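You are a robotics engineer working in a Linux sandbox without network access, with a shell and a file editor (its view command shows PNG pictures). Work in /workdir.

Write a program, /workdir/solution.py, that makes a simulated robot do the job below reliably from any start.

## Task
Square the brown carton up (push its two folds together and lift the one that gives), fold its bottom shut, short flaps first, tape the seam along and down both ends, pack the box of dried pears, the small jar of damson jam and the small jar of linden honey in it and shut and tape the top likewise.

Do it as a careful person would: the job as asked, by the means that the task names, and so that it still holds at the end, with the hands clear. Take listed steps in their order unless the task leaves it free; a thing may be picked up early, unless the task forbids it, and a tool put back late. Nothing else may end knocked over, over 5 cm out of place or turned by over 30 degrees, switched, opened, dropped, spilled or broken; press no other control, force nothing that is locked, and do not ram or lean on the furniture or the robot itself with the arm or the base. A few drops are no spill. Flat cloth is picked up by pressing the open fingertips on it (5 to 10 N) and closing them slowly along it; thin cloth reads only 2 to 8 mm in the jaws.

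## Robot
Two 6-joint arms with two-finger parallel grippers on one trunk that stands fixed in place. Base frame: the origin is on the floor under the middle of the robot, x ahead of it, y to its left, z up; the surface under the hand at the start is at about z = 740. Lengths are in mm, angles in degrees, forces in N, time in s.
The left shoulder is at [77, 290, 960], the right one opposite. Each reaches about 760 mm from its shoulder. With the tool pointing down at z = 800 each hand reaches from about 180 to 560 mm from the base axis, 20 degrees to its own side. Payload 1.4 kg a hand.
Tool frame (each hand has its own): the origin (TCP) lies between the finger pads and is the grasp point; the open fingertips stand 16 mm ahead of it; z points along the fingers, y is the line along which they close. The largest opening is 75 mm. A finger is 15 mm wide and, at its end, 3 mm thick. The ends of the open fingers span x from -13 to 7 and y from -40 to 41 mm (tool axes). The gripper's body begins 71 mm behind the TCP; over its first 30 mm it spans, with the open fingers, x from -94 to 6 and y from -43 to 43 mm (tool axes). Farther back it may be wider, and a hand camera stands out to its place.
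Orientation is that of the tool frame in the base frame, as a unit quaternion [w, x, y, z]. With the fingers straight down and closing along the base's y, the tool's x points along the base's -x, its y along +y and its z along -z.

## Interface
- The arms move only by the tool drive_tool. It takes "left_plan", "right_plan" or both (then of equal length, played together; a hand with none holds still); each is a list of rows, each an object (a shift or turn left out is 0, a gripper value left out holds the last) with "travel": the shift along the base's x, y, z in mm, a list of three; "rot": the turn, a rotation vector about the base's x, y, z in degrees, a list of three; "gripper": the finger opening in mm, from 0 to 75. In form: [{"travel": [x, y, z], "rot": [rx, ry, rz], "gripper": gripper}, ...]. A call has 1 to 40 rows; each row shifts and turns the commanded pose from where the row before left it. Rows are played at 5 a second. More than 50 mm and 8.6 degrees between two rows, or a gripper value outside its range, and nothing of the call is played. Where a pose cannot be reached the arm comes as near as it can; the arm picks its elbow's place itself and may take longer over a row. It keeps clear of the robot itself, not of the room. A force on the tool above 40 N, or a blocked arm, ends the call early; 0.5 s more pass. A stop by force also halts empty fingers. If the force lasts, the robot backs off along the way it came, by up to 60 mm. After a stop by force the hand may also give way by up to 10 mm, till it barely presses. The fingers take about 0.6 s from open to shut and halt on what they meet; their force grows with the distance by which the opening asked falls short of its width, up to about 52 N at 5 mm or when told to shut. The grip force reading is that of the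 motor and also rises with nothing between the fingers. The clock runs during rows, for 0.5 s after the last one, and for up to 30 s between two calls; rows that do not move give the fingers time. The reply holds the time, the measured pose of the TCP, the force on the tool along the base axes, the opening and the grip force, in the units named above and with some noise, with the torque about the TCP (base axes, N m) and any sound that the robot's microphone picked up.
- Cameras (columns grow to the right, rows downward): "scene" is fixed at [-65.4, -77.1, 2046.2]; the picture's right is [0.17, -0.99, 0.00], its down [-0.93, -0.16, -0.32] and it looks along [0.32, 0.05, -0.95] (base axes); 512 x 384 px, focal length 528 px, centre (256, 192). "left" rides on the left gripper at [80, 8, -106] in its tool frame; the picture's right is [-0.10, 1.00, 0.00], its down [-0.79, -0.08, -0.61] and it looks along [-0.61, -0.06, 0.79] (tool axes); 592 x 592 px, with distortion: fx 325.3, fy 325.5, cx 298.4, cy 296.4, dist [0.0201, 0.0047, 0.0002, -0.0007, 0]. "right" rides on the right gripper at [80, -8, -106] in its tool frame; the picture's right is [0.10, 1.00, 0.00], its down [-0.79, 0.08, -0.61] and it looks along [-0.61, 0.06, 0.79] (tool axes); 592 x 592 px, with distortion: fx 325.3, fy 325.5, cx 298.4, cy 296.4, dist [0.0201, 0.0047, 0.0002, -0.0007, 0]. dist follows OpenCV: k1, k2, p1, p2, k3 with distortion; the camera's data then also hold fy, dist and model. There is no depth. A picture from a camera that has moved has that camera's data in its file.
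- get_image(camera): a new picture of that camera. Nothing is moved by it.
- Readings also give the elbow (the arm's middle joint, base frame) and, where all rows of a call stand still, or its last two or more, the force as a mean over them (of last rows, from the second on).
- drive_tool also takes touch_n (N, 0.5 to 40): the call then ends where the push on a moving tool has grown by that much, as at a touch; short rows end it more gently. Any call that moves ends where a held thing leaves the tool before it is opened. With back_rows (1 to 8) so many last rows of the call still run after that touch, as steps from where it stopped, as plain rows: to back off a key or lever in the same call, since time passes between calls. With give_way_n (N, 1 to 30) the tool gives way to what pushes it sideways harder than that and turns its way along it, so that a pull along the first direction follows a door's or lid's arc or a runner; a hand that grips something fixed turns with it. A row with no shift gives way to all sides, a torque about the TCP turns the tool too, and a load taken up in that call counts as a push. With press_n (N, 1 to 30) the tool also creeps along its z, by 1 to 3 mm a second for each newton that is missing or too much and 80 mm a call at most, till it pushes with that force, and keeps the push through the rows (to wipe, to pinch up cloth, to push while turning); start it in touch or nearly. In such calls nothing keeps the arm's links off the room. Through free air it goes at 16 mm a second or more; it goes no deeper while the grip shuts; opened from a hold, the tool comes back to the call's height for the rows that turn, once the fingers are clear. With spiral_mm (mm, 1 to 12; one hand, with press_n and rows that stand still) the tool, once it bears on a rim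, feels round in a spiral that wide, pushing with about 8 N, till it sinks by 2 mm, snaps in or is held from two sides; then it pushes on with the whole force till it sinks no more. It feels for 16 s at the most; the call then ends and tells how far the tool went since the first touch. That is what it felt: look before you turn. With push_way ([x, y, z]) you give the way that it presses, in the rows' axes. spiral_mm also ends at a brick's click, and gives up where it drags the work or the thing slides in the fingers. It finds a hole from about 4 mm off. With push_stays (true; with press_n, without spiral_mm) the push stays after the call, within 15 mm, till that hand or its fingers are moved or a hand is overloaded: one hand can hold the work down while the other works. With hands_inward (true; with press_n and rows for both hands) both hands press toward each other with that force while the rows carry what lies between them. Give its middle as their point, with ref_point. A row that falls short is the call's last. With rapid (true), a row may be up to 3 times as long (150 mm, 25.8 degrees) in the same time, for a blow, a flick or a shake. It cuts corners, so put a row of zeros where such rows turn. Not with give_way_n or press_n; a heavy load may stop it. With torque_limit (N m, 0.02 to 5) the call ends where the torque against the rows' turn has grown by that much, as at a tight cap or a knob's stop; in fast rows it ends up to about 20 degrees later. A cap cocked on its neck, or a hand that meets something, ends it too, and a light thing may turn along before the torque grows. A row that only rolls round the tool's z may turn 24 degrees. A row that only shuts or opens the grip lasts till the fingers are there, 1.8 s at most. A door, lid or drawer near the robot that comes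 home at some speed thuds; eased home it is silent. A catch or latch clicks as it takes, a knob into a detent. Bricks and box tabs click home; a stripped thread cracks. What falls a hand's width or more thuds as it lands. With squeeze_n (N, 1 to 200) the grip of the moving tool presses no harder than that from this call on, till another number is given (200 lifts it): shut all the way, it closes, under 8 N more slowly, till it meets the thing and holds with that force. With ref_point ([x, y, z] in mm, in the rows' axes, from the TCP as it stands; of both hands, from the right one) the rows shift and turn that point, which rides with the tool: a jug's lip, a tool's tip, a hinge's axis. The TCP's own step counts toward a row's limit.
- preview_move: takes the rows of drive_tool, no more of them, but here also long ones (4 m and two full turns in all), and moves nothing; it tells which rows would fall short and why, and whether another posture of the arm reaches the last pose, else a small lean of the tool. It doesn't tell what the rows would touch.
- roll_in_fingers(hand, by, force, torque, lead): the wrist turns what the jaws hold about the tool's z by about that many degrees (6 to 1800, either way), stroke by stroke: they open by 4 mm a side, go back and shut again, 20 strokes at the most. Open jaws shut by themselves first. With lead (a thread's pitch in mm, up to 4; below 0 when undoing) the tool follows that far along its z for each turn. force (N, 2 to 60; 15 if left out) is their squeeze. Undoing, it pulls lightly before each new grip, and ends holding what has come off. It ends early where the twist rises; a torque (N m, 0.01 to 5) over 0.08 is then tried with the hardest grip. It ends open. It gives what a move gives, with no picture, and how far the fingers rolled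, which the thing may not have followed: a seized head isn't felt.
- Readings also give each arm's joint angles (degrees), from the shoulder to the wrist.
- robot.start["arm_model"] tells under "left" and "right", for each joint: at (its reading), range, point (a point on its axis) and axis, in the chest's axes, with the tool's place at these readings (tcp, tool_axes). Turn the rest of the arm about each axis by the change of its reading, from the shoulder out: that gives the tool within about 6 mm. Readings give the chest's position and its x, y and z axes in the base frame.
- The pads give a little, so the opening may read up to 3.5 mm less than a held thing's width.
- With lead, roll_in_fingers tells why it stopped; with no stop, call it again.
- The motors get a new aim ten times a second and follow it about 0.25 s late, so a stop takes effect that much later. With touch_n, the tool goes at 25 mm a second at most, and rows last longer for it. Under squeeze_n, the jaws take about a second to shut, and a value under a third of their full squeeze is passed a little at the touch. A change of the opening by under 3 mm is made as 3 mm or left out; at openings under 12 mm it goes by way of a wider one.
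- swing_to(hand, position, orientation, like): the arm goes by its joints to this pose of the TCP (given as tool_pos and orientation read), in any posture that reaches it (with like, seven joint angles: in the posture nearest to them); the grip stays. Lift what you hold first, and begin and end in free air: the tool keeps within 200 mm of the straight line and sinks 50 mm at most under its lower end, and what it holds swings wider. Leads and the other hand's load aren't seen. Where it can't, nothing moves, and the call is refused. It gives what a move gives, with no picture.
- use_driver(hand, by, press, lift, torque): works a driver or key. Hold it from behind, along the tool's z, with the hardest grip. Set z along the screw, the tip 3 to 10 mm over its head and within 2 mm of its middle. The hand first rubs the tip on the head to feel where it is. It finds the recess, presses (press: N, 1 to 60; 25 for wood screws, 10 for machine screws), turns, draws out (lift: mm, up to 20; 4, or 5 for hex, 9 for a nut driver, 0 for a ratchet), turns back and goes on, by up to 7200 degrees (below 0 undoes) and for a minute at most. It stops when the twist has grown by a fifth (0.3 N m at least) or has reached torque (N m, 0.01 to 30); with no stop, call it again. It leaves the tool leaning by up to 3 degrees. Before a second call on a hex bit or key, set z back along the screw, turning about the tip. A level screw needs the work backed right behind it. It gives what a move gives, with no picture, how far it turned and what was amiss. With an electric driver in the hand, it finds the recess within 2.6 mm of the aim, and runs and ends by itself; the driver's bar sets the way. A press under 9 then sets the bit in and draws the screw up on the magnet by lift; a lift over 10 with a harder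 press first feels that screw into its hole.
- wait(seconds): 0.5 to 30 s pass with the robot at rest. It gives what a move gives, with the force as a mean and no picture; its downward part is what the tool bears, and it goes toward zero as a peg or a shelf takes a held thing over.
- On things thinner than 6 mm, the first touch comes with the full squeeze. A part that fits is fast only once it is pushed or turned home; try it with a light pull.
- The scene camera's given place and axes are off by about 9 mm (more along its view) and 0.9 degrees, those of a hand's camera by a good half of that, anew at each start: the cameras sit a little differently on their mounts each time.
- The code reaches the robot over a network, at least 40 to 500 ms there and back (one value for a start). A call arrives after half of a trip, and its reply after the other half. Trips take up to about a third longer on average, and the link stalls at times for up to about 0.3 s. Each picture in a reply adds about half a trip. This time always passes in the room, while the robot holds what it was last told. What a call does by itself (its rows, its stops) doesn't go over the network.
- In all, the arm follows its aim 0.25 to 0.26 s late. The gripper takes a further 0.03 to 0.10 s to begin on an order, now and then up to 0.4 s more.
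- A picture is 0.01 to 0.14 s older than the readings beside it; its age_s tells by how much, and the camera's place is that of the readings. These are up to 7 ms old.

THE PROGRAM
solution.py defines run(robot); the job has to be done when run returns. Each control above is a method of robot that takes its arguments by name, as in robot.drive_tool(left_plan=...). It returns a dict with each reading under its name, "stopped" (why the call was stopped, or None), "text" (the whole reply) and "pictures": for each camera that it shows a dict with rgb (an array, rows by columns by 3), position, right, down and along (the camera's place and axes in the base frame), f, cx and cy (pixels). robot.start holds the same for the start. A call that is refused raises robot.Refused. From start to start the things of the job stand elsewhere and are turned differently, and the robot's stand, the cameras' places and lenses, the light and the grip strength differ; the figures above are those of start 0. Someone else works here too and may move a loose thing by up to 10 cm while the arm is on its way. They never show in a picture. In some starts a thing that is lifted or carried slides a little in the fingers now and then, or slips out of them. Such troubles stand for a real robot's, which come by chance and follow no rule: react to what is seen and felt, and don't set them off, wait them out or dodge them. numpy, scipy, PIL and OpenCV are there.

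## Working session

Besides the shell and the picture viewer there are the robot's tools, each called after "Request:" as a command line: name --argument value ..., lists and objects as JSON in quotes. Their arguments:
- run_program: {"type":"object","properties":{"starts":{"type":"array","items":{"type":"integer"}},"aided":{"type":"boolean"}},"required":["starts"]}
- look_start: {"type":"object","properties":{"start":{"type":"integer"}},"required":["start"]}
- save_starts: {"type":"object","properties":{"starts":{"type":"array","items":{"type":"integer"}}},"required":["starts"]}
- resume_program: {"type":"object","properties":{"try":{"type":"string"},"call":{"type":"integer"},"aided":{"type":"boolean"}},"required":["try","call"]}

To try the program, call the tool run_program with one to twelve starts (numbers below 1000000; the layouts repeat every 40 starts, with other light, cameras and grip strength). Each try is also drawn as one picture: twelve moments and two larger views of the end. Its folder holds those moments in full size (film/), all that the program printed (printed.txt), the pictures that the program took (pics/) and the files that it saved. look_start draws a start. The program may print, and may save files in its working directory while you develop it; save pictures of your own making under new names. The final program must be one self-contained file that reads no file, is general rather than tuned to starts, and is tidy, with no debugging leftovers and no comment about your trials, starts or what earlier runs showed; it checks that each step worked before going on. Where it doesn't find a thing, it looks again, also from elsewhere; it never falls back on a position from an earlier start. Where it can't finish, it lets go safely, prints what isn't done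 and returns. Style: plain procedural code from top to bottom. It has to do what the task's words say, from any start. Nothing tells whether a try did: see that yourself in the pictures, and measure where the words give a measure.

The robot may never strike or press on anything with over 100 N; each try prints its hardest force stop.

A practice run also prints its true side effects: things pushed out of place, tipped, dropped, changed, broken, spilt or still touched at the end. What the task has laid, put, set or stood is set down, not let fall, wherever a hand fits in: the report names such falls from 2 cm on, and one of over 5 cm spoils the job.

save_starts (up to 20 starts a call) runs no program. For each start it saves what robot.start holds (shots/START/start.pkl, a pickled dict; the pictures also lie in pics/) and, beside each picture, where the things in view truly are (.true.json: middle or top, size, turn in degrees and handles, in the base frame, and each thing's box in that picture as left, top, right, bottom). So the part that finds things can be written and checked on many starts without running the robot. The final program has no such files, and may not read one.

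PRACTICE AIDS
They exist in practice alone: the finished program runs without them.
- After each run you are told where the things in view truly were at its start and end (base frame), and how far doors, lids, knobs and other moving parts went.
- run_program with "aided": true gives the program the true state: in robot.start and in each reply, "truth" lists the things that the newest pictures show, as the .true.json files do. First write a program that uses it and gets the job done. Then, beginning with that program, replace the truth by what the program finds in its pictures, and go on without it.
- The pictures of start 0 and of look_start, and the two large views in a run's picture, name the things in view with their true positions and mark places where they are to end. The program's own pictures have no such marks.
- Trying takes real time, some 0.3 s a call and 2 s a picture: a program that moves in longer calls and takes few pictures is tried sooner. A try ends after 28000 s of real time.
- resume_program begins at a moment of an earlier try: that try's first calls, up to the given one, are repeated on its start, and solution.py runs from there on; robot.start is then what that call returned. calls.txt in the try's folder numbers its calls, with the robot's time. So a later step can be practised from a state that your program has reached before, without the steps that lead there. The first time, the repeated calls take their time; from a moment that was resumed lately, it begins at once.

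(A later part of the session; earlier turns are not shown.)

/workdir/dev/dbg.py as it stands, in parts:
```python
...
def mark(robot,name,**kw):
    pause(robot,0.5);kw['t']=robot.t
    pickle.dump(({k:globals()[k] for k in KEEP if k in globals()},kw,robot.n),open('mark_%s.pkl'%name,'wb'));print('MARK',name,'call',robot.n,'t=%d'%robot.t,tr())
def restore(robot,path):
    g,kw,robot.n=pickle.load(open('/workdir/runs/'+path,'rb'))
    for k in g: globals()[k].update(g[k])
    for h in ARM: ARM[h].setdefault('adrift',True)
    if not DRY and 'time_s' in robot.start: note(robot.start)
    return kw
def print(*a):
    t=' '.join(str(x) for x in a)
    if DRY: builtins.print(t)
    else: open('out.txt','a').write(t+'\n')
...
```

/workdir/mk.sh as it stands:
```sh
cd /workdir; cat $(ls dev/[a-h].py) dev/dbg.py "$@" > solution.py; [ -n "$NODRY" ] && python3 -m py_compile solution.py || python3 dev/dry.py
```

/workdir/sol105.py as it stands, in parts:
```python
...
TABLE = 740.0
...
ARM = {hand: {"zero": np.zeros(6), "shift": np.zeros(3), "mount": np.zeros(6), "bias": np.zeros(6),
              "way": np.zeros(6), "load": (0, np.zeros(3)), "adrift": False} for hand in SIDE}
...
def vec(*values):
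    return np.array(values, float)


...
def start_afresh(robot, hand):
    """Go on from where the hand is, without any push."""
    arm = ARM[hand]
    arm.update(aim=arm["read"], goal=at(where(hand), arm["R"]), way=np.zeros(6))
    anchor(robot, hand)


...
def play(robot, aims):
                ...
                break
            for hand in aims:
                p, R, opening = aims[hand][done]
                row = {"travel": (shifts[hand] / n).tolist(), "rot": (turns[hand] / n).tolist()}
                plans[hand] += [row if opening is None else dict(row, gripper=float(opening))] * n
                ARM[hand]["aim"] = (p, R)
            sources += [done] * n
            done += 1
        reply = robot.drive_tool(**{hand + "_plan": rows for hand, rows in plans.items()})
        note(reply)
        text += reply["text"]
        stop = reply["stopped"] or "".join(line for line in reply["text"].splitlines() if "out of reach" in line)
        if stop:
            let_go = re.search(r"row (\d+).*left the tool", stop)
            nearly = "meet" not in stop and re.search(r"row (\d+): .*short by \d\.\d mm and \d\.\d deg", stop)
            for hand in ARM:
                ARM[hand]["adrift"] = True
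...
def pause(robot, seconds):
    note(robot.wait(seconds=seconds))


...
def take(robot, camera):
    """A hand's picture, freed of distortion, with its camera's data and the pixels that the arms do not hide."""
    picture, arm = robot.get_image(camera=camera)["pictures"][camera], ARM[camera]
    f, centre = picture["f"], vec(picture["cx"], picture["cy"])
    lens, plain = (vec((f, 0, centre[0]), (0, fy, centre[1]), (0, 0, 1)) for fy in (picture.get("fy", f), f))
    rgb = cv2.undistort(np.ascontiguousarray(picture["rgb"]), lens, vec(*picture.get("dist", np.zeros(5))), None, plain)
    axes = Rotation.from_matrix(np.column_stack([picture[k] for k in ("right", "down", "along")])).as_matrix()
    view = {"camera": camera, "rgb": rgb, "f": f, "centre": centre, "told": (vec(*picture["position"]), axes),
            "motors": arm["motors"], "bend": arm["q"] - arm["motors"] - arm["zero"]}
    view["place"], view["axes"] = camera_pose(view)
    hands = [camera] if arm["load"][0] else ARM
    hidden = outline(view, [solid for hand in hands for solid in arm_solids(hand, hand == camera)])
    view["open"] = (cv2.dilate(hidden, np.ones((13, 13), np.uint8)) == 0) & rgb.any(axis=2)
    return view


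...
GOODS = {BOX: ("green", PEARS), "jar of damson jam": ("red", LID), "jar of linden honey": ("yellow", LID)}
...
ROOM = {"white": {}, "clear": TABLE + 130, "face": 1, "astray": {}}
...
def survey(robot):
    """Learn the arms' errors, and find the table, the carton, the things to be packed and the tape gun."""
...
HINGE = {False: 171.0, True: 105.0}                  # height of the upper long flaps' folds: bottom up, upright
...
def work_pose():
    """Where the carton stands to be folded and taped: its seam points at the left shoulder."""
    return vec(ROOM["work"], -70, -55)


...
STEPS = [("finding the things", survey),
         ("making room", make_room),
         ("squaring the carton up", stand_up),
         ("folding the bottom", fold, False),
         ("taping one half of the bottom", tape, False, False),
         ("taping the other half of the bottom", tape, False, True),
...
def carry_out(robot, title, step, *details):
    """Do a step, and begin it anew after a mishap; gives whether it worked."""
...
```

View /workdir/runs/105_start257/film.png

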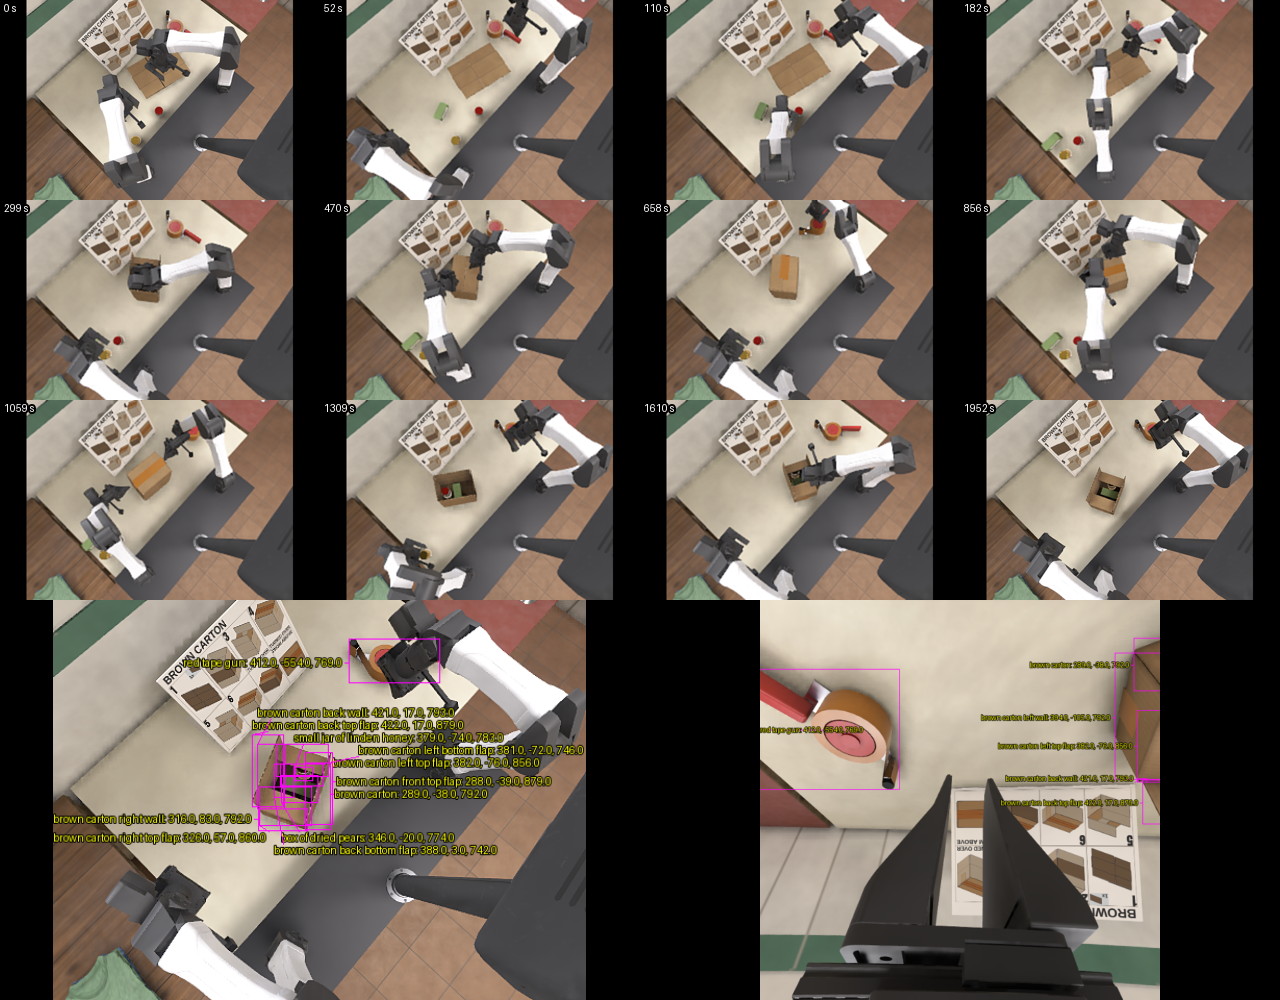

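```bash
cd /workdir; awk '/^def stand_up/,0' dev/e.py
```

```text
def stand_up(robot):
    """Pinch the upper bottom flap of the lying tube, lift it onto its far edge and ease it down on its top flaps."""
    pose, goal = square_up(robot), work_pose()
    start, end = spot_of(pose, 121 * Y), spot_of(goal, -73 * Y)

    def arc(tilt, way, dip, lift=0, depth=13, opening=None):
        A = turn(UP, 90 + np.interp(way, (0.3, 1), (pose[2], goal[2])))
        tip = (1 - way) * start + way * end + A @ turn(Y, tilt) @ vec(depth - 241, 0, 145.5) + lift * UP
        return at(tip, A @ turn(Y, dip) @ frame(X, -Y), opening)

    def way_up():
        return first_fit("right", ([arc(0, 0, dip, 8, -14, 60), arc(0, 0, dip), arc(15, 0.03, dip), arc(30, 0.15, max(dip, 40))]
                                   for dip in (35, 42, 49)), 3)

    travel(robot, right=way_up()[0], left=resting("left"))
    # The slanting jaws stay the farther apart the more of the flap they hold.
    for enough in (5.8, 5, 0.9):
        go(robot, right=way_up()[1], speed=50, exact=True)
        if grip(robot, "right", 0, 30) > enough:
            break
        grip(robot, "right", 60)
        start = start - 6 * turn(UP, pose[2]) @ Y
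    else:
        raise Trouble("the upper flap was not taken hold of")
    go(robot, right=way_up()[2:] + [arc(45, 0.35, 49), arc(56, 0.6, 55, 7), arc(56, 1, 56, 7)], speed=60, spin=20)
    if ARM["right"]["gap"] < 0.9:
        raise Trouble("the upper flap slipped out of the fingers")
    go(robot, right=arc(56, 1, 56, -3), speed=20)
    grip(robot, "right", 13)
    go(robot, right=[arc(tilt, 1, dip, 0, 20) for tilt, dip in ((56, 56), (68, 62), (79, 67), (90, 70))], speed=45)
    grip(robot, "right", 40)
    go(robot, right=backed(ARM["right"]["goal"], 50), speed=60)
    dbg('stood')
    look_standing(robot, False, OPEN, goal)


def look_standing(robot, upright, flaps, guess=None):
    """The pose of the standing carton; the views are kept for further checks."""
    guess = ROOM["carton"] if guess is None else guess
    for aside in (-20, 0, 20):
        ROOM["views"] = look(robot, spot_of(guess, 0.8 * HINGE[upright] * UP), 420, 56, None, aside, TABLE + HINGE[upright] + 100)
        seen = find_standing(ROOM["views"], guess, flaps, upright)
        if seen is not None:
            ROOM["carton"] = seen
            return seen
    raise Trouble("the carton was not found again")


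def shift_carton(robot, upright, flaps, goal, slack=0):
    """Slide the open carton by its right long flap until it stands at a goal; gives its pose."""
    pose, top = look_standing(robot, upright, flaps), HINGE[upright] + 70
    for attempt in range(5):
        error = vec(*(goal - pose)[:2], wrap(goal[2] - pose[2], 180))
        if length(error[:2]) < 13 + slack + 3 * attempt and abs(error[2]) < 4 + slack + attempt:
            return goal - error
        path = first_fit("right", ([at(spot_of(p, (20, -72, top - 24)), tool(p[2] + 180, dip)) for p in np.linspace(goal - error, goal, 6)]
                                   for dip in around(90, 50, 114)), 12)
        travel(robot, TABLE + top + 30, right=moved(path[0], 40 * UP, 50), left=resting("left"))
        go(robot, right=path[0], speed=60, exact=True)
        grip(robot, "right", 0)
        go(robot, right=dragging(path, upright) + path[-1:], speed=60, spin=20)
        dbg('shifted')
        grip(robot, "right", 40)
        go(robot, right=moved(path[-1], 40 * UP), speed=80)
        pose = look_standing(robot, upright, flaps, goal)
    raise Trouble("the carton could not be slid into place")


def shove_round(robot, course, left_tip):
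    """Turn the carton with a finger on either of two opposite walls; it can follow the course only across these walls."""
    face = np.trunc(left_tip / (100, 70, 999))
    outs = [turn(UP, p[2]) @ face for p in course]
    for i, out in enumerate(outs[1:]):
        course[i + 1, :2] = course[i, :2] + 0.3 * out[:2] * ((course[-1] - course[i]) @ out)

    def options(hand):
        s = SIDE[hand]
        spots = [spot_of(p, vec(s, s, 1) * (left_tip + 12 * face)) for p in course]
        for lean, aside in itertools.product(around(0, -16, 40), (40, 25, 10, 0)):
            path = [at(spot, turn(np.cross(outward(hand, spot), UP), lean) @ tool(0.75 * wrap(bearing(out) - 90) + s * aside, 90),
                       0, -2.5 * s * out, -22 * UP) for spot, out in zip(spots, outs)]
            before, after = moved(path[0], 20 * s * outs[0]), moved(path[-1], 15 * s * outs[-1])
            yield [moved(before, 55 * UP, 0), before] + path + [moved(path[-1]), after, moved(after, 55 * UP)]

    follow_paths(robot, {hand: first_fit(hand, options(hand)) for hand in ARM}, TABLE + left_tip[2] + 40)


def turn_carton(robot, upright, goal):
    """Turn and slide the shut carton until it stands at a goal: by its top while it is empty, else by its walls."""
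    pose, top = look_standing(robot, upright, SHUT), HINGE[upright] + BOARD
    for attempt in range(11):
        away, angle = length((goal - pose)[:2]), goal[2] - pose[2]
        if away < 15 + 2 * attempt and abs(angle) < 4 + attempt:
            return pose
        way, by_walls = np.copysign(1, angle), upright and away < 40 and abs(angle) > 4 + attempt
        holds = ((-66 * way, 74), (104, 42 * way)) if by_walls else ((-80, 53), (80, 53))
        tips = [vec(s * along, s * aside, top) for along, aside in holds for s in (1, -1)]
        # The arms keep clear of each other while the left fingertip stays within 62 degrees of the carton's left.
        room, tip = max(((wrap(62 - way * (bearing(tip) + pose[2] - 90) + 53) - 53, tip) for tip in tips), key=lambda option: option[0])
        step = 0 if upright and not by_walls else way * min(abs(angle), room, 70)
        course = np.linspace(pose, (*goal[:2], pose[2] + step), 7)
        if by_walls:
            shove_round(robot, course, tip)
        else:
            steer(robot, course, tip if step else (90 * turn(UP, -pose[2]) @ Y).clip((-80, -53, top), (80, 53, top)), press=5 + 4 * upright)
        pose = look_standing(robot, upright, SHUT, course[-1])
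    raise Trouble("the carton could not be turned")


def crease_short(robot, pose, hinge, end):
    """Bend a short flap in a pinch, as a push on a new fold would shove or flatten the carton."""
    def pinch(angle, reach=44, opening=None, force=0):
        F = turn(UP, pose[2]) @ turn(Y, -end * angle)
        return at(spot_of(pose, (100 * end, -6, hinge - 4)) + F @ vec(2 * end, 0, reach), F @ tool(90, 64), opening, -force * UP)

    travel(robot, TABLE + hinge + 105, right=pinch(0, 95, 45), left=resting("left"))
    go(robot, right=pinch(0), speed=60, exact=True)
    if grip(robot, "right", 0) < 0.9:
        raise Trouble("a short flap was not taken hold of")
    dbg('pinched',ARM['right']['gap'])
    go(robot, right=[pinch(angle, force=3) for angle in (8, 22, 38, 54)], spin=16)
    pause(robot, 4)
    go(robot, right=[pinch(42), pinch(30)], spin=16)
    grip(robot, "right", 25)
    go(robot, right=pinch(25, 100), speed=70)


def on_short(pose, hinge, end, angle, reach=55, force=0):
    """A fingertip on the outside of the near (-1) or far (1) short flap."""
    F = turn(UP, pose[2]) @ turn(Y, -end * angle)
    more = np.clip(angle / 70, 0, 1)
    R = tool(pose[2] + 112 + 26 * more, 33 + 7 * more, 65 + 37 * more) if end > 0 else tool(pose[2], 38 + 12 * max(more, hinge == HINGE[True]))
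    return at(spot_of(pose, (100 * end, -8 - 8 * end, hinge - 4)) + F @ vec(7 * end, 0, reach), R, 0 if end > 0 else 72, -end * force * F @ X)


def on_long(pose, hinge, side, along, angle, force=0, reach=None):
    """A fingertip on the outside of the left (1) or right (-1) long flap."""
    F = turn(UP, pose[2]) @ turn(X, side * angle)
    R = tool(pose[2] - 28, 54 if hinge == HINGE[True] else 38, -20) if side > 0 else tool(pose[2] + 90, 82 - max(angle, 0) / 5, 90)
    tip = vec(0, 8 * side, reach or np.interp(angle, (50, 90), (56, 50)))
    return at(spot_of(pose, (along, 70 * side, hinge)) + F @ tip, R, 0, -side * force * F @ Y)


def astride(pose, hinge, angle, opening, up, inside, force=0, along=-68):
    """The left fingers either side of the left long flap, the inner one on the near short flap."""
    F = turn(UP, pose[2]) @ turn(X, angle)
    return at(spot_of(pose, (along, 70, hinge)) + F @ vec(0, -inside, up), F @ tool(0, 24), opening, -force * UP, (0, -opening / 2, 16))


def against(holder, w):
    """A step in which one hand pushes while the other holds the carton against it."""
    held = ARM[holder]["goal"]
    return {hand: moved(held, push=held["push"] * UP - 0.8 * w["push"] * (X + Y)) if hand == holder else w for hand in ARM}


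def push_long(robot, pose, hinge, side, along, angle, end):
    """Push a long flap on from an angle, never far ahead of where it has got to, and the harder the more it lags."""
    hand, holder = tuple(ARM)[::side]
    force = 2
    for _ in range(16):
        aim = min(angle + 14, end + 8)
        both(robot, against(holder, on_long(pose, hinge, side, along, aim, force)), speed=40)
        _, out, up = turn(UP, -pose[2]) @ (where(hand) - spot_of(pose, (0, 70 * side, hinge)))
        reached = bearing((up, -side * out)) + 8
        if reached > end:
            dbg('pushed',round(force,1))
            return
        angle, force = max(angle, reached), np.clip(force + 0.2 * (aim - reached), 0, 12)
    raise Trouble("a long flap did not fold")


def fold_shorts(robot, pose, hinge, left):
    """Fold both short flaps in, and bend the left long flap on from its angle over their edges in a pinch, to keep them down."""
    def shorts(*how):
        return {"left": on_short(pose, hinge, -1, *how), "right": on_short(pose, hinge, 1, *how)}

    lean = np.clip(left - 10, 0, 12)
    travel(robot, TABLE + hinge + 100, **shorts(-20, 58))
    both(robot, *[shorts(angle, 55, force) for angle, force in ((-3, 0), (20, 0), (45, 3), (80, 4), (110, 4))], speed=40)
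    dbg('shorts')
    pause(robot, 3)
    both(robot, shorts(97, 48, 3), speed=40)
    go(robot, left=[on_short(pose, hinge, -1, 60), on_short(pose, hinge, -1, 25, 85), astride(pose, hinge, lean, 50, 90, 14)], speed=80)
    go(robot, left=astride(pose, hinge, lean, 50, 50, 14), speed=60, exact=True)
    bend = [astride(pose, hinge, *step) for step in ((10, 50, 25, 13), (12, 50, -2, 14, 3), (25, 30, 2, 10, 3), (35, 10, 4, 4, 3),
                                                     (42, 0, 7, 0, 3), (48, 0, 8, 0, 4))]
    try:
        go(robot, left=bend, speed=30, spin=12)
    except Trouble:
        # Jaws that wedge on the fold halt the wrist near the end; that bend is enough.
        if ARM["left"]["gap"] > 9:
            raise
        go(robot, left=bend[-2], speed=30, spin=12)
    dbg('rolled')
    if ARM["left"]["gap"] < 0.9:
        raise Trouble("the left long flap was not taken hold of")
    pause(robot, 3)


def shut_right(robot, pose, hinge, pinched):
    """Let go of the far short flap and push the right long flap shut, at first across from the left hand if that pinches."""
    go(robot, right=[on_short(pose, hinge, 1, 70, 48), on_short(pose, hinge, 1, 10, 70)], speed=60)
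    travel(robot, TABLE + hinge + 100, right=on_long(pose, hinge, -1, -35 if pinched else ALONG[-1], -20))
    dbg('beside')
    if pinched:
        go(robot, left=astride(pose, hinge, 40, 0, 8, 0, 5), spin=12)
        push_long(robot, pose, hinge, -1, -35, -8, 58)
        go(robot, right=[on_long(pose, hinge, -1, *step) for step in ((-35, 50), (-35, 12), (ALONG[-1], 12))], speed=50)
    push_long(robot, pose, hinge, -1, ALONG[-1], 30 if pinched else -8, 82)
    both(robot, against("left", on_long(pose, hinge, -1, ALONG[-1], 94, 10)), speed=40)
    dbg('right shut')


def fold_flaps(robot, pose, upright, right, left):
    """Press all four flaps shut for a while, going on from the angles that the right and the left long flap have."""
    hinge = HINGE[upright]
    if right > 40 or left > 24:
        path = [on_long(pose, hinge, -1, ALONG[-1], angle, force) if right > 40 else on_short(pose, hinge, 1, angle, 48, force / 3)
                for angle, force in ((20, 0), (50, 0), (75, 4), (95, 10))]
        travel(robot, TABLE + hinge + 100, right=path[0], left=resting("left"))
        go(robot, right=path, speed=40)
    else:
        fold_shorts(robot, pose, hinge, left)
        # A taped bottom holds the carton askew, so that the right flap gets past the short ones only once they lie flat.
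        if not upright:
            shut_right(robot, pose, hinge, True)
        go(robot, left=astride(pose, hinge, 29, 0, 11, 0), spin=15)
        grip(robot, "left", 24)
        go(robot, left=[astride(pose, hinge, 26, 24, up, 10) for up in (14, 100)], speed=60)
        right, left = 0 if upright else 90, 22
    outside = [on_long(pose, hinge, 1, ALONG[1], left - 22, 0, reach) for reach in (92, 56)]
    travel(robot, TABLE + hinge + 88, False, left=outside[0])
    go(robot, left=outside[1], speed=60)
    dbg('out')
    push_long(robot, pose, hinge, 1, ALONG[1], left - 2, 82)
    both(robot, against("right", on_long(pose, hinge, 1, ALONG[1], 92, 9 if right > 40 else 15)), speed=40)
    dbg('left shut')
    if right <= 40:
        shut_right(robot, pose, hinge, False)
    pause(robot, 6)
    go(robot, **{hand: [on_long(pose, hinge, s, ALONG[s], angle) for angle in (85, 55, 20)] for hand, s in SIDE.items()}, speed=45)


def fold(robot, upright):
    """Fold the flaps that are on top, the short ones first, so that they stay more than half shut."""
    for end in (1, -1):
        if ("creased", upright, end) not in ROOM:
            crease_short(robot, shift_carton(robot, upright, OPEN, work_pose(), 25), HINGE[upright], end)
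            ROOM["creased", upright, end] = True
    if ("begun", upright) not in ROOM:
        pose = shift_carton(robot, upright, CREASED, work_pose())
        ROOM["begun", upright] = True
        fold_flaps(robot, pose, upright, 0, 0)
    for _ in range(3):
        pose = look_standing(robot, upright, FOLDED)
        angles = flap_angles(ROOM["views"], pose, HINGE[upright])
        dbg('flaps',angles)
        if min(angles) > 40:
            return
        fold_flaps(robot, shift_carton(robot, upright, CREASED, work_pose()) if angles[0] < 12 else pose, upright, *angles)
    raise Trouble("the long flaps do not stay folded")
```

```bash
cd /workdir && awk '{print}' runs/105_start257/calls.txt | sed -n '600,790p' | cut -c1-60 | awk '{printf "%s | ", $0} NR%4==0 {print ""}' | sed 's/drive_tool/d/g; s/get_image/img/g' | head -60; ls runs/105_start257/pics | grep png | tail -70 | tr '\n' ' '
```

```text
600 1332.3 s d | 601 1333.7 s d | 602 1335.4 s d | 603 1336.8 s d | 
604 1338.3 s d | 605 1339.7 s d | 606 1341.2 s d | 607 1342.2 s d | 
608 1343.9 s d | 609 1345.5 s d | 610 1347.4 s d | 611 1349.4 s d | 
612 1350.8 s wait | 613 1351.0 s img | 614 1354.6 s d | 615 1356.1 s wait | 
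616 1356.3 s img | 617 1359.6 s d | 618 1360.9 s d | 619 1362.2 s d | 
620 1363.5 s d | 621 1365.5 s d | 622 1366.8 s d | 623 1368.2 s d | 
624 1369.5 s d | 625 1371.3 s d | 626 1377.0 s d | 627 1378.8 s d | 
628 1380.1 s d | 629 1385.1 s d | 630 1386.5 s wait | 631 1386.8 s img | 
632 1387.1 s img | 633 1391.3 s d | 634 1392.7 s d | 635 1394.0 s d | 
636 1395.3 s d | 637 1397.5 s d | 638 1399.5 s d | 639 1404.0 s d | 
640 1408.7 s wait | 641 1411.3 s d | 642 1413.1 s d | 643 1414.8 s d | 
644 1417.8 s d | 645 1419.2 s wait | 646 1419.4 s img | 647 1419.8 s img | 
648 1424.0 s d | 649 1425.3 s d | 650 1427.5 s d | 651 1428.8 s d | 
652 1430.2 s d | 653 1431.9 s d | 654 1436.5 s d | 655 1441.2 s wait | 
656 1443.8 s d | 657 1445.5 s d | 658 1447.2 s d | 659 1450.3 s d | 
660 1451.7 s wait | 661 1451.9 s img | 662 1452.3 s img | 663 1458.2 s d | 
664 1459.5 s d | 665 1460.8 s d | 666 1462.2 s d | 667 1464.1 s d | 
668 1465.5 s d | 669 1467.9 s d | 670 1470.0 s d | 671 1471.7 s d | 
672 1473.0 s d | 673 1478.0 s d | 674 1479.5 s wait | 675 1479.7 s img | 
676 1480.1 s img | 677 1485.5 s d | 678 1486.9 s d | 679 1488.2 s d | 
680 1489.6 s d | 681 1494.9 s d | 682 1498.6 s wait | 683 1500.0 s d | 
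684 1503.6 s d | 685 1505.5 s d | 686 1506.8 s d | 687 1508.2 s d | 
688 1514.5 s d | 689 1518.4 s wait | 690 1520.8 s d | 691 1522.5 s d | 
692 1525.0 s d | 693 1528.1 s d | 694 1529.4 s d | 695 1531.7 s d | 
696 1533.4 s d | 697 1534.6 s d | 698 1535.7 s d | 699 1536.8 s d | 
700 1538.0 s d | 701 1539.1 s d | 702 1540.5 s d | 703 1541.8 s d | 
704 1544.5 s d | 705 1548.2 s d | 706 1549.6 s d | 707 1550.9 s d | 
708 1552.3 s d | 709 1554.3 s d | 710 1555.5 s d | 711 1556.7 s d | 
712 1558.1 s d | 713 1559.3 s d | 714 1560.2 s d | 715 1563.2 s d | 
716 1564.3 s d | 717 1565.5 s d | 718 1566.6 s d | 719 1567.7 s d | 
720 1568.7 s d | 721 1569.7 s d | 722 1570.6 s d | 723 1571.7 s d | 
724 1572.6 s d | 725 1573.9 s wait | 726 1574.8 s swing_to | 727 1576.5 s d | 
728 1578.9 s d | 729 1582.4 s d | 730 1583.7 s wait | 731 1584.7 s swing_to | 
732 1587.3 s d | 733 1589.6 s d | 734 1593.3 s d | 735 1596.6 s d | 
736 1598.2 s wait | 737 1598.4 s img | 738 1598.7 s img | 739 1601.2 s d | 
740 1602.7 s wait | 741 1603.0 s img | 742 1603.3 s img | 743 1610.2 s d | 
744 1612.2 s d | 745 1613.9 s d | 746 1617.2 s d | 747 1619.0 s d | 
748 1620.4 s d | 749 1626.0 s d | 750 1627.4 s wait | 751 1627.7 s img | 
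752 1628.1 s img | 753 1633.6 s d | 754 1635.0 s d | 755 1636.3 s d | 
756 1641.7 s d | 757 1645.5 s wait | 758 1646.8 s d | 759 1650.4 s d | 
760 1652.3 s d | 761 1653.6 s d | 762 1655.0 s d | 763 1656.3 s d | 
764 1662.7 s d | 765 1666.5 s wait | 766 1668.8 s d | 767 1670.6 s d | 
768 1673.1 s d | 769 1676.3 s d | 770 1677.7 s d | 771 1679.8 s d | 
772 1680.9 s d | 773 1682.0 s d | 774 1683.2 s d | 775 1684.1 s d | 
776 1685.0 s d | 777 1686.0 s d | 778 1686.9 s d | 779 1687.9 s d | 
780 1688.8 s d | 781 1689.8 s d | 782 1690.7 s d | 783 1691.6 s d | 
784 1692.7 s d | 785 1693.6 s d | 786 1694.5 s d | 787 1695.8 s wait | 
788 1696.8 s swing_to | 789 1698.5 s d | 790 1700.9 s d | 386_right.png 389_right.png 394_left.png 396_left.png 410_right.png 423_left.png 424_right.png 427_left.png 428_right.png 440_left.png 441_right.png 452_left.png 453_right.png 465_left.png 466_right.png 469_right.png 473_right.png 476_right.png 480_left.png 482_left.png 484_left.png 497_right.png 508_left.png 509_right.png 512_left.png 513_right.png 525_left.png 526_right.png 529_left.png 530_right.png 540_left.png 541_right.png 552_left.png 553_right.png 556_left.png 557_right.png 568_right.png 574_left.png 600_left.png 603_right.png 608_left.png 638_left.png 641_right.png 646_left.png 672_left.png 675_right.png 691_left.png 692_right.png 706_left.png 707_right.png 722_left.png 723_right.png 736_left.png 737_right.png 799_left.png 800_right.png 803_left.png 804_right.png 814_left.png 815_right.png 863_left.png 864_right.png 867_right.png 877_left.png 878_right.png 924_left.png 925_right.png 928_right.png 937_left.png 938_right.png 
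```

```bash
cd /workdir && cat fm.sh; python3 - <<'E'
from PIL import Image
fs=['672_left','736_left','737_right','799_left','800_right','815_right','863_left','864_right']
W=Image.new('RGB',(1400,700))
for i,f in enumerate(fs):
    W.paste(Image.open('/workdir/runs/105_start257/pics/%s.png'%f).crop((110,40,480,410)).resize((350,350)),(i%4*350,i//4*350))
W.save('/workdir/tmp/m.png')
E
cat dev/dbg.py | sed -n 1,106p | cut -c1-220
```

```text
# film montage: fm.sh run first last [cols] [scale] [x0 y0 x1 y1]
cd /workdir/tmp; python3 - "$@" <<'P'
from L import *
a=sys.argv[1:];F=sorted(glob.glob(sorted(glob.glob(f'../runs/{a[0]}*'))[0]+'/film/*'))[int(a[1]):int(a[2])+1]
x0,y0,x1,y1=map(int,a[5:9]) if len(a)>5 else (0,0,9999,9999)
grid([text(cv2.imread(f)[y0:y1,x0:x1],f.split('_')[-1][:-4]) for f in F],int(a[3]) if len(a)>3 else 4,float(a[4]) if len(a)>4 else 0.6)
P


import os,time,pickle,sys,traceback,builtins
np.set_printoptions(precision=1,suppress=True,linewidth=170)
TR={};DRY=False;SHOTS=[]
class Spy:
    def __init__(s,robot):
        s.r=robot;s.start=robot.start;s.Refused=robot.Refused;s.n=0;s.t=0;s.log=[];s.k=0;s.rooms={}
        s.upd(robot.start)
    def upd(s,r):
        if 'truth' in r:
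            for t in TR.values(): t['old']=True
            for t in r['truth']: TR[t['name'].replace('brown carton ','')]=dict(t)
    def __getattr__(s,name):
        def f(**kw):
            r=getattr(s.r,name)(**kw);s.n+=1;s.upd(r)
            if 'time_s' in r:
                s.t=r['time_s']
                extra=[l for l in r['text'].split('\n') if not l.startswith(('left_','right_','chest','time_s','truth','stops so far')) and 'joints allow' not in l]
                if extra and not DRY: print('   !',s.n,' | '.join(extra)[:260])
            s.log.append((s.n,name,{k:v for k,v in r.items() if k!='pictures'},{h:dict(ARM[h]) for h in ARM}));s.rooms[s.n]={k:v for k,v in ROOM.items() if k!='views'}
            return r
        return f
def tr():
    o=[]
    for n,t in TR.items():
        if t.get('old'): continue
        if n=='brown carton': o.insert(0,'C%s y%d t%s'%([int(x) for x in t['centre']],t['yaw'],t.get('tilt')))
        elif 'now' in t: o+=[''.join(w[0] for w in n.replace('back','K').split()[:2])+'%d'%t['now']]*(abs(t['now'])>2.5 and n not in('back wall','right wall') and not('bottom' in n and TR.get('brown carton',{'centre':[0,
    return ' '.join(sorted([x for x in o if x[2:]!='0'],key=lambda s:(s[0]!='C',s[1],s[0])))
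_take=take
def take(robot,camera):
    v=_take(robot,camera)
    if not DRY:
        d={k:x for k,x in v.items() if not(isinstance(x,np.ndarray) and x.size>100) and k!='maps'}
        d.update(png=cv2.imencode('.png',v['rgb'])[1],openp=np.packbits(v['open']),n=robot.n,truth={k:dict(t) for k,t in TR.items()},arm={h:dict(ARM[h]) for h in ARM},by=[f.name for f in traceback.extract_stack()][-6:-1]
        SHOTS.append(d)
    return v
def snap(robot,label,cams=('scene',)):
    for c in cams:
        g=take(robot,c);robot.k+=1
        cv2.imwrite('s%02d_%s_%s.png'%(robot.k,label,c[0]),g['rgb'][:,:,::-1])
    print(robot.n,label,tr())
def st(h):
    a=ARM[h];g=a['goal'];f=lambda v:','.join('%d'%round(x) for x in v);return '%s e%s F%s g%.0f'%(h[0].upper(),f(where(h,g['spot'])-g['p']-g['R']@g['spot']),f(a['force']),a['gap'])
KEEP=['ARM','TR','ROOM']
def mark(robot,name,**kw):
    pause(robot,0.5);kw['t']=robot.t
    pickle.dump(({k:globals()[k] for k in KEEP if k in globals()},kw,robot.n),open('mark_%s.pkl'%name,'wb'));print('MARK',name,'call',robot.n,'t=%d'%robot.t,tr())
def restore(robot,path):
    g,kw,robot.n=pickle.load(open('/workdir/runs/'+path,'rb'))
    for k in g: globals()[k].update(g[k])
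    for h in ARM: ARM[h].setdefault('adrift',True)
    if not DRY and 'time_s' in robot.start: note(robot.start)
    return kw
def print(*a):
    t=' '.join(str(x) for x in a)
    if DRY: builtins.print(t)
    else: open('out.txt','a').write(t+'\n')
_run=globals().get('run')
def run(robot):
    robot=Spy(robot);ROBOT[:]=[robot]
    if 'time_s' in robot.start:
        note(robot.start)
        for h in ARM: ARM[h].update(aim=ARM[h]["read"],goal=at(where(h),ARM[h]["R"]))
    try: main(robot)
    except Exception: print(' '.join('%s line %d'%(f.name,f.lineno) for f in traceback.extract_tb(sys.exc_info()[2])),repr(sys.exc_info()[1]))
    print('END call',robot.n,'t=%d'%robot.t,'cpu=%d'%time.process_time())
    pickle.dump(robot.rooms,open('rooms.pkl','wb'));pickle.dump(robot.log,open('log.pkl','wb'));pickle.dump(SHOTS,open('shots.pkl','wb'))
def standing(sign=1):
    t=TR['brown carton'];W=turn(UP,t['yaw']);c=vec(*t['centre'])+sign*72*W[:,1];c[2]=0;return [c,W]
def resumed(robot):
    """find the mark that fits a resumed start"""
    import glob
    if DRY:
        f=sorted(glob.glob('/workdir/runs/*/mark_%s.pkl'%os.environ.get('M','*')),key=os.path.getmtime)[-1];kw=restore(robot,f[14:]);kw['name']=f.split('mark_')[1].split('.')[0]
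        globals().update(find_standing=lambda v,g,f,u:(g,90,f),find_gun=lambda v,a=None:ROOM['gun'],find_good=lambda v,n,a=None:ROOM[n],settle=lambda *a:None,check_gun=lambda r:None,grip=lambda r,h,o,s=200:o or(21 if s==
    if robot.start.get('time_s',1)==0: return None
    for f in sorted(glob.glob('/workdir/runs/*/mark_*.pkl'),key=os.path.getmtime)[::-1]:
        g,kw,n=pickle.load(open(f,'rb'))
        if 'ROOM' in g and all(length(g['ARM'][h]['read'][0]-robot.start[h+'_tool_pos'])<0.45 for h in ARM) and abs(kw.get('t',robot.start['time_s'])-robot.start['time_s'])<0.45:
            kw=restore(robot,f[14:]);kw['name']=f.split('mark_')[1].split('.')[0];print('resumed',f[14:]);return kw
    raise Exception('no mark')
def dbg(*a): print(ROBOT[0].n,*a,st('left'),st('right'),tr())
ROBOT=[]
def tpose():
    t=TR['brown carton'];up=t['tilt']>45 and t['centre'][2]<830
    ws=[vec(*TR[n]['centre']) for n in('brown carton','back wall')];c=(ws[0]+ws[1])/2
    return vec(c[0],c[1],wrap(bearing(ws[1]-ws[0]),180)-90)
def true_standing(T):
    a,b=vec(*T['brown carton']['centre']),vec(*T['back wall']['centre']);c=(a+b)/2;up=c[2]<830;k='top' if up else 'bottom'
    yaw=wrap(T['brown carton']['yaw']+70,180)-70;W=turn(UP,yaw)
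    fl=[0]*4
    for n in('front','right','back','left'):
        t=T.get(f'{n} {k} flap')
        if t:
            s,m,_=W.T@(vec(*t['centre'])-c);i=(2 if m>0 else 0) if n in('front','back') else (1 if s>0 else 3);fl[i]=t['now']
    return vec(c[0],c[1],yaw),(bearing(b-a)-yaw)%180,vec(*fl),up
def gunerr(pose=None,hinge=0):
    if 'red tape gun' not in TR: return ''
    t=TR['red tape gun'];a=ARM['right']
    if pose is not None:
        p=true_standing(TR)[0];W=turn(UP,p[2]);c,h=(W.T@(vec(*x)-spot_of(p,hinge*UP)) for x in(t['centre'],t['handles'][0]));d=c-h
        return 'read %s true %s'%((turn(UP,-pose[2])@(where('right',ROOM['held'][0]+ROOM['held'][1]@ROLLER)-spot_of(pose,hinge*UP))).round(),(c+turn(Y,11-bearing(d[::2]))@vec(141.5,d[1]*1.52,-50.5)).round() if not t.get(
    if t.get('old'): return '-'
    c,h=(a['R'].T@(vec(*p)-a['p']) for p in(t['centre'],t['handles'][0]));return (c+(c-h)*141.5/93)[::2]
```

View /workdir/tmp/m.png

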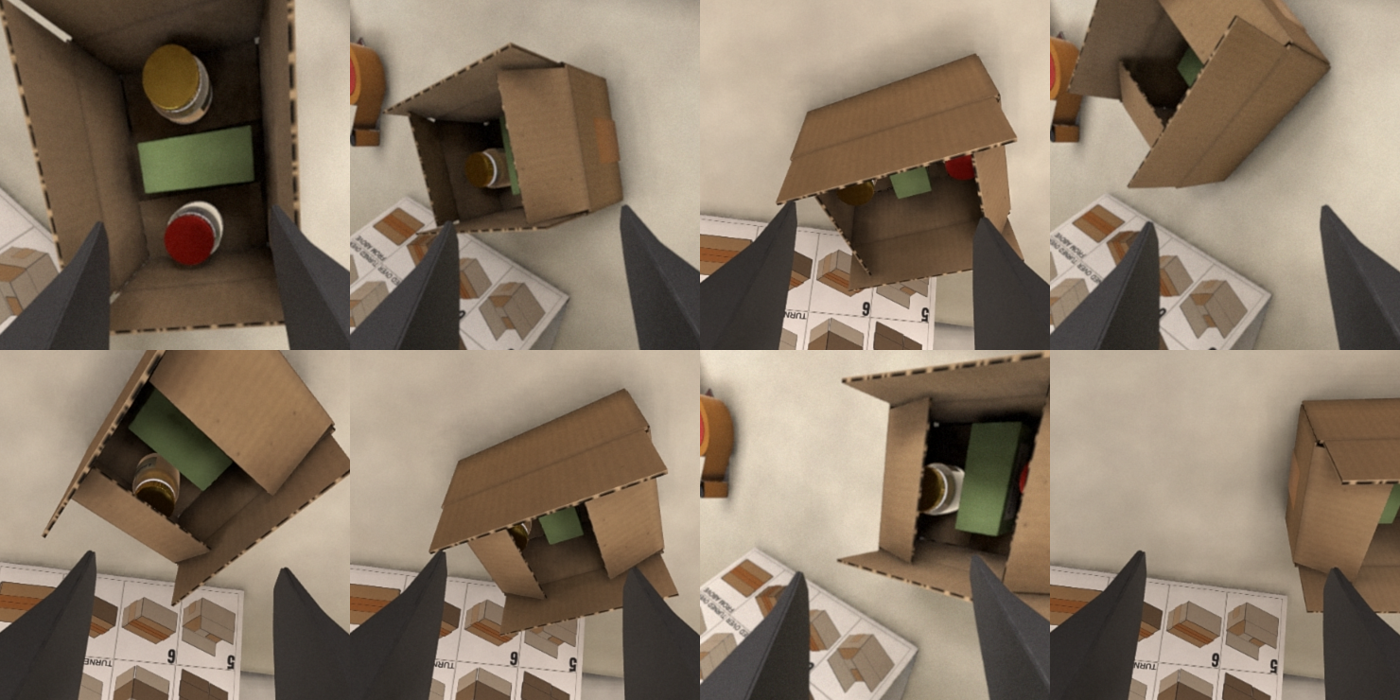

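```bash
cd /workdir && cat > dev/x4.py <<'E'
def main(robot):
    import glob
    if robot.start['time_s']==0: survey(robot);mark(robot,'c0');return
    restore(robot,sorted(glob.glob('/workdir/runs/*start257/mark_c0.pkl'))[-1][14:])
    pause(robot,0.5)
    for h in ARM: start_afresh(robot,h)
    ROOM.update({n:None for n in GOODS});ROOM.update({'gun':vec(412,-554,42),'clear':TABLE+HINGE[True]+100,'carton':work_pose(),('creased',True,1):1,('creased',True,-1):1})
    print(carry_out(robot,*STEPS[10]))
E
NODRY=1 ./mk.sh dev/x.py dev/x4.py; sed -n 670,677p runs/105_start257/calls.txt | cut -c1-100; grep -n "^HINGE\|^ALONG\|^OPEN\|^CREASED\|^FOLDED\|def work_pose" -A1 dev/[a-h].py
```

```text
670 1470.0 s drive_tool
671 1471.7 s drive_tool
672 1473.0 s drive_tool
673 1478.0 s drive_tool
674 1479.5 s wait
675 1479.7 s get_image
676 1480.1 s get_image
677 1485.5 s drive_tool
dev/e.py:5:HINGE = {False: 171.0, True: 105.0}                  # height of the upper long flaps' folds: bottom up, upright
dev/e.py:6:OPEN, CREASED, FOLDED, SHUT = (0, 0, 0, 0), (0, 25, 0, 25), (50, 88, 50, 88), (90, 90, 90, 90)
dev/e.py:7:ALONG = {1: -52, -1: 30}                             # where along the seam the hands hold the left and right long flap shut
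dev/e.py-8-
--
dev/e.py:10:def work_pose():
dev/e.py-11-    """Where the carton stands to be folded and taped: its seam points at the left shoulder."""
```

Request:
run_program --starts '[257]' --aided true

```text
start 257: the program ran to its end; ended at 82 s after 44 calls; force stops 0; side effects: none; picture: runs/106_start257/film.png
truly, at the start (base frame, mm): brown carton middle [440.0, -113.0, 742.0], turned -105.0 degrees; box of dried pears middle [402.0, 170.0, 770.0], turned -69.0 degrees; brown carton inside top [397.0, -102.0, 813.0], turned -105.0 degrees; small jar of damson jam middle [236.0, 20.0, 776.0], turned 177.0 degrees; small jar of linden honey middle [221.0, 231.0, 776.0], turned 170.0 degrees; brown carton front bottom flap middle [357.0, -91.0, 742.0], turned to 0.0 degrees (shut 90.0, open 0.0); brown carton left bottom flap middle [368.0, -63.0, 748.0], turned to 0.0 degrees (shut 90.0, open 0.0); brown carton back bottom flap middle [320.0, -226.0, 751.0], turned to 0.0 degrees (shut 90.0, open 0.0); brown carton left wall middle [448.0, -84.0, 748.0], turned to 2.0 degrees (shut 90.0, open 0.0); brown carton back wall middle [404.0, -249.0, 751.0], turned to 178.0 degrees (shut 90.0, open 0.0); brown carton left top flap middle [527.0, -106.0, 748.0], turned to 0.0 degrees (shut 90.0, open 0.0); brown carton front top flap middle [523.0, -136.0, 742.0], turned to 0.0 degrees (shut 90.0, open 0.0); brown carton back top flap middle [487.0, -271.0, 751.0], turned to 0.0 degrees (shut 90.0, open 0.0); carton leaflet middle [707.0, -160.0, 873.0], turned -86.0 degrees; red tape gun middle [496.0, -473.0, 769.0], turned 5.0 degrees
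truly, at the end (base frame, mm): brown carton middle [440.0, -113.0, 742.0], turned -105.0 degrees; box of dried pears middle [402.0, 170.0, 770.0], turned -69.0 degrees; brown carton inside top [397.0, -102.0, 813.0], turned -105.0 degrees; small jar of damson jam middle [236.0, 20.0, 776.0], turned 177.0 degrees; small jar of linden honey middle [221.0, 231.0, 776.0], turned 170.0 degrees; brown carton right bottom flap middle [316.0, -256.0, 744.0], turned to -0.0 degrees (shut 90.0, open 0.0); brown carton back bottom flap middle [320.0, -226.0, 751.0], turned to 0.0 degrees (shut 90.0, open 0.0); brown carton right wall middle [396.0, -278.0, 744.0], turned to 2.0 degrees (shut 90.0, open 0.0); brown carton back wall middle [404.0, -249.0, 751.0], turned to 178.0 degrees (shut 90.0, open 0.0); brown carton right top flap middle [476.0, -299.0, 744.0], turned to -0.0 degrees (shut 90.0, open 0.0); brown carton back top flap middle [487.0, -271.0, 751.0], turned to 0.0 degrees (shut 90.0, open 0.0); red tape gun middle [496.0, -473.0, 769.0], turned 5.0 degrees; brown carton front bottom flap middle [357.0, -91.0, 742.0], turned to 0.0 degrees (shut 90.0, open 0.0); brown carton left bottom flap middle [368.0, -63.0, 748.0], turned to 0.0 degrees (shut 90.0, open 0.0); brown carton left wall middle [448.0, -84.0, 748.0], turned to 2.0 degrees (shut 90.0, open 0.0); brown carton front top flap middle [523.0, -136.0, 742.0], turned to 0.0 degrees (shut 90.0, open 0.0)
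truly, parts that move: brown carton front bottom flap turns from 90 (shut) to 0 (open) degrees: 0 at the start, 0 to 0 on the way, 0 at the end; brown carton left bottom flap turns from 90 (shut) to 0 (open) degrees: 0 at the start, 0 to 0 on the way, 0 at the end; brown carton back bottom flap turns from 90 (shut) to 0 (open) degrees: 0 at the start, 0 to 0 on the way, 0 at the end; brown carton left wall turns from 90 (shut) to 0 (open) degrees: 2 at the start, 2 to 2 on the way, 2 at the end; brown carton back wall turns from 90 (shut) to 0 (open) degrees: 178 at the start, 178 to 178 on the way, 178 at the end; brown carton left top flap turns from 90 (shut) to 0 (open) degrees: 0 at the start, 0 to 0 on the way, 0 at the end; brown carton front top flap turns from 90 (shut) to 0 (open) degrees: 0 at the start, 0 to 0 on the way, 0 at the end; brown carton back top flap turns from 90 (shut) to 0 (open) degrees: 0 at the start, 0 to 0 on the way, 0 at the end
```

Request:
resume_program --try "105_start257" --call 674 --aided true

```text
start 257: the program ran to its end; ended at 1578 s after 47 calls; force stops 0; side effects: none; picture: runs/107_start257/film.png
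truly, at the start (base frame, mm): brown carton middle [440.0, -113.0, 742.0], turned -105.0 degrees; box of dried pears middle [402.0, 170.0, 770.0], turned -69.0 degrees; brown carton inside top [397.0, -102.0, 813.0], turned -105.0 degrees; small jar of damson jam middle [236.0, 20.0, 776.0], turned 177.0 degrees; small jar of linden honey middle [221.0, 231.0, 776.0], turned 170.0 degrees; brown carton front bottom flap middle [357.0, -91.0, 742.0], turned to 0.0 degrees (shut 90.0, open 0.0); brown carton left bottom flap middle [368.0, -63.0, 748.0], turned to 0.0 degrees (shut 90.0, open 0.0); brown carton back bottom flap middle [320.0, -226.0, 751.0], turned to 0.0 degrees (shut 90.0, open 0.0); brown carton left wall middle [448.0, -84.0, 748.0], turned to 2.0 degrees (shut 90.0, open 0.0); brown carton back wall middle [404.0, -249.0, 751.0], turned to 178.0 degrees (shut 90.0, open 0.0); brown carton left top flap middle [527.0, -106.0, 748.0], turned to 0.0 degrees (shut 90.0, open 0.0); brown carton front top flap middle [523.0, -136.0, 742.0], turned to 0.0 degrees (shut 90.0, open 0.0); brown carton back top flap middle [487.0, -271.0, 751.0], turned to 0.0 degrees (shut 90.0, open 0.0); carton leaflet middle [707.0, -160.0, 873.0], turned -86.0 degrees; red tape gun middle [496.0, -473.0, 769.0], turned 5.0 degrees
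truly, at the end (base frame, mm): brown carton middle [356.0, -115.0, 792.0], turned 124.0 degrees; box of dried pears middle [410.0, -77.0, 773.0], turned -146.0 degrees; small jar of linden honey middle [455.0, -126.0, 783.0], turned -35.0 degrees; brown carton front top flap middle [380.0, -99.0, 865.0], turned to 52.0 degrees (shut 90.0, open 0.0); brown carton right top flap middle [379.0, -17.0, 840.0], turned to 88.7 degrees (shut 90.0, open 0.0); brown carton back top flap middle [449.0, -46.0, 865.0], turned to 52.8 degrees (shut 90.0, open 0.0); brown carton left top flap middle [450.0, -129.0, 840.0], turned to 88.6 degrees (shut 90.0, open 0.0); brown carton right wall middle [358.0, 12.0, 792.0], turned to 87.3 degrees (shut 90.0, open 0.0); brown carton back wall middle [472.0, -30.0, 792.0], turned to 92.7 degrees (shut 90.0, open 0.0); brown carton left wall middle [471.0, -157.0, 792.0], turned to 87.3 degrees (shut 90.0, open 0.0); brown carton left bottom flap middle [450.0, -129.0, 745.0], turned to 89.7 degrees (shut 90.0, open 0.0); carton leaflet middle [707.0, -160.0, 873.0], turned -86.0 degrees
truly, parts that move: brown carton front bottom flap turns from 90 (shut) to 0 (open) degrees: 0 at the start, -1.6 to 90.3 on the way, 90 at the end; brown carton left bottom flap turns from 90 (shut) to 0 (open) degrees: 0 at the start, -0.8 to 115.2 on the way, 89.7 at the end; brown carton back bottom flap turns from 90 (shut) to 0 (open) degrees: 0 at the start, -5.8 to 90.3 on the way, 90 at the end; brown carton left wall turns from 90 (shut) to 0 (open) degrees: 2 at the start, 2 to 135 on the way, 87.3 at the end; brown carton back wall turns from 90 (shut) to 0 (open) degrees: 178 at the start, 45 to 178 on the way, 92.7 at the end; brown carton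 left top flap turns from 90 (shut) to 0 (open) degrees: 0 at the start, -0.5 to 100.4 on the way, 88.6 at the end; brown carton front top flap turns from 90 (shut) to 0 (open) degrees: 0 at the start, -1.5 to 90.3 on the way, 52 at the end; brown carton back top flap turns from 90 (shut) to 0 (open) degrees: 0 at the start, -0.4 to 90.3 on the way, 52.8 at the end
```

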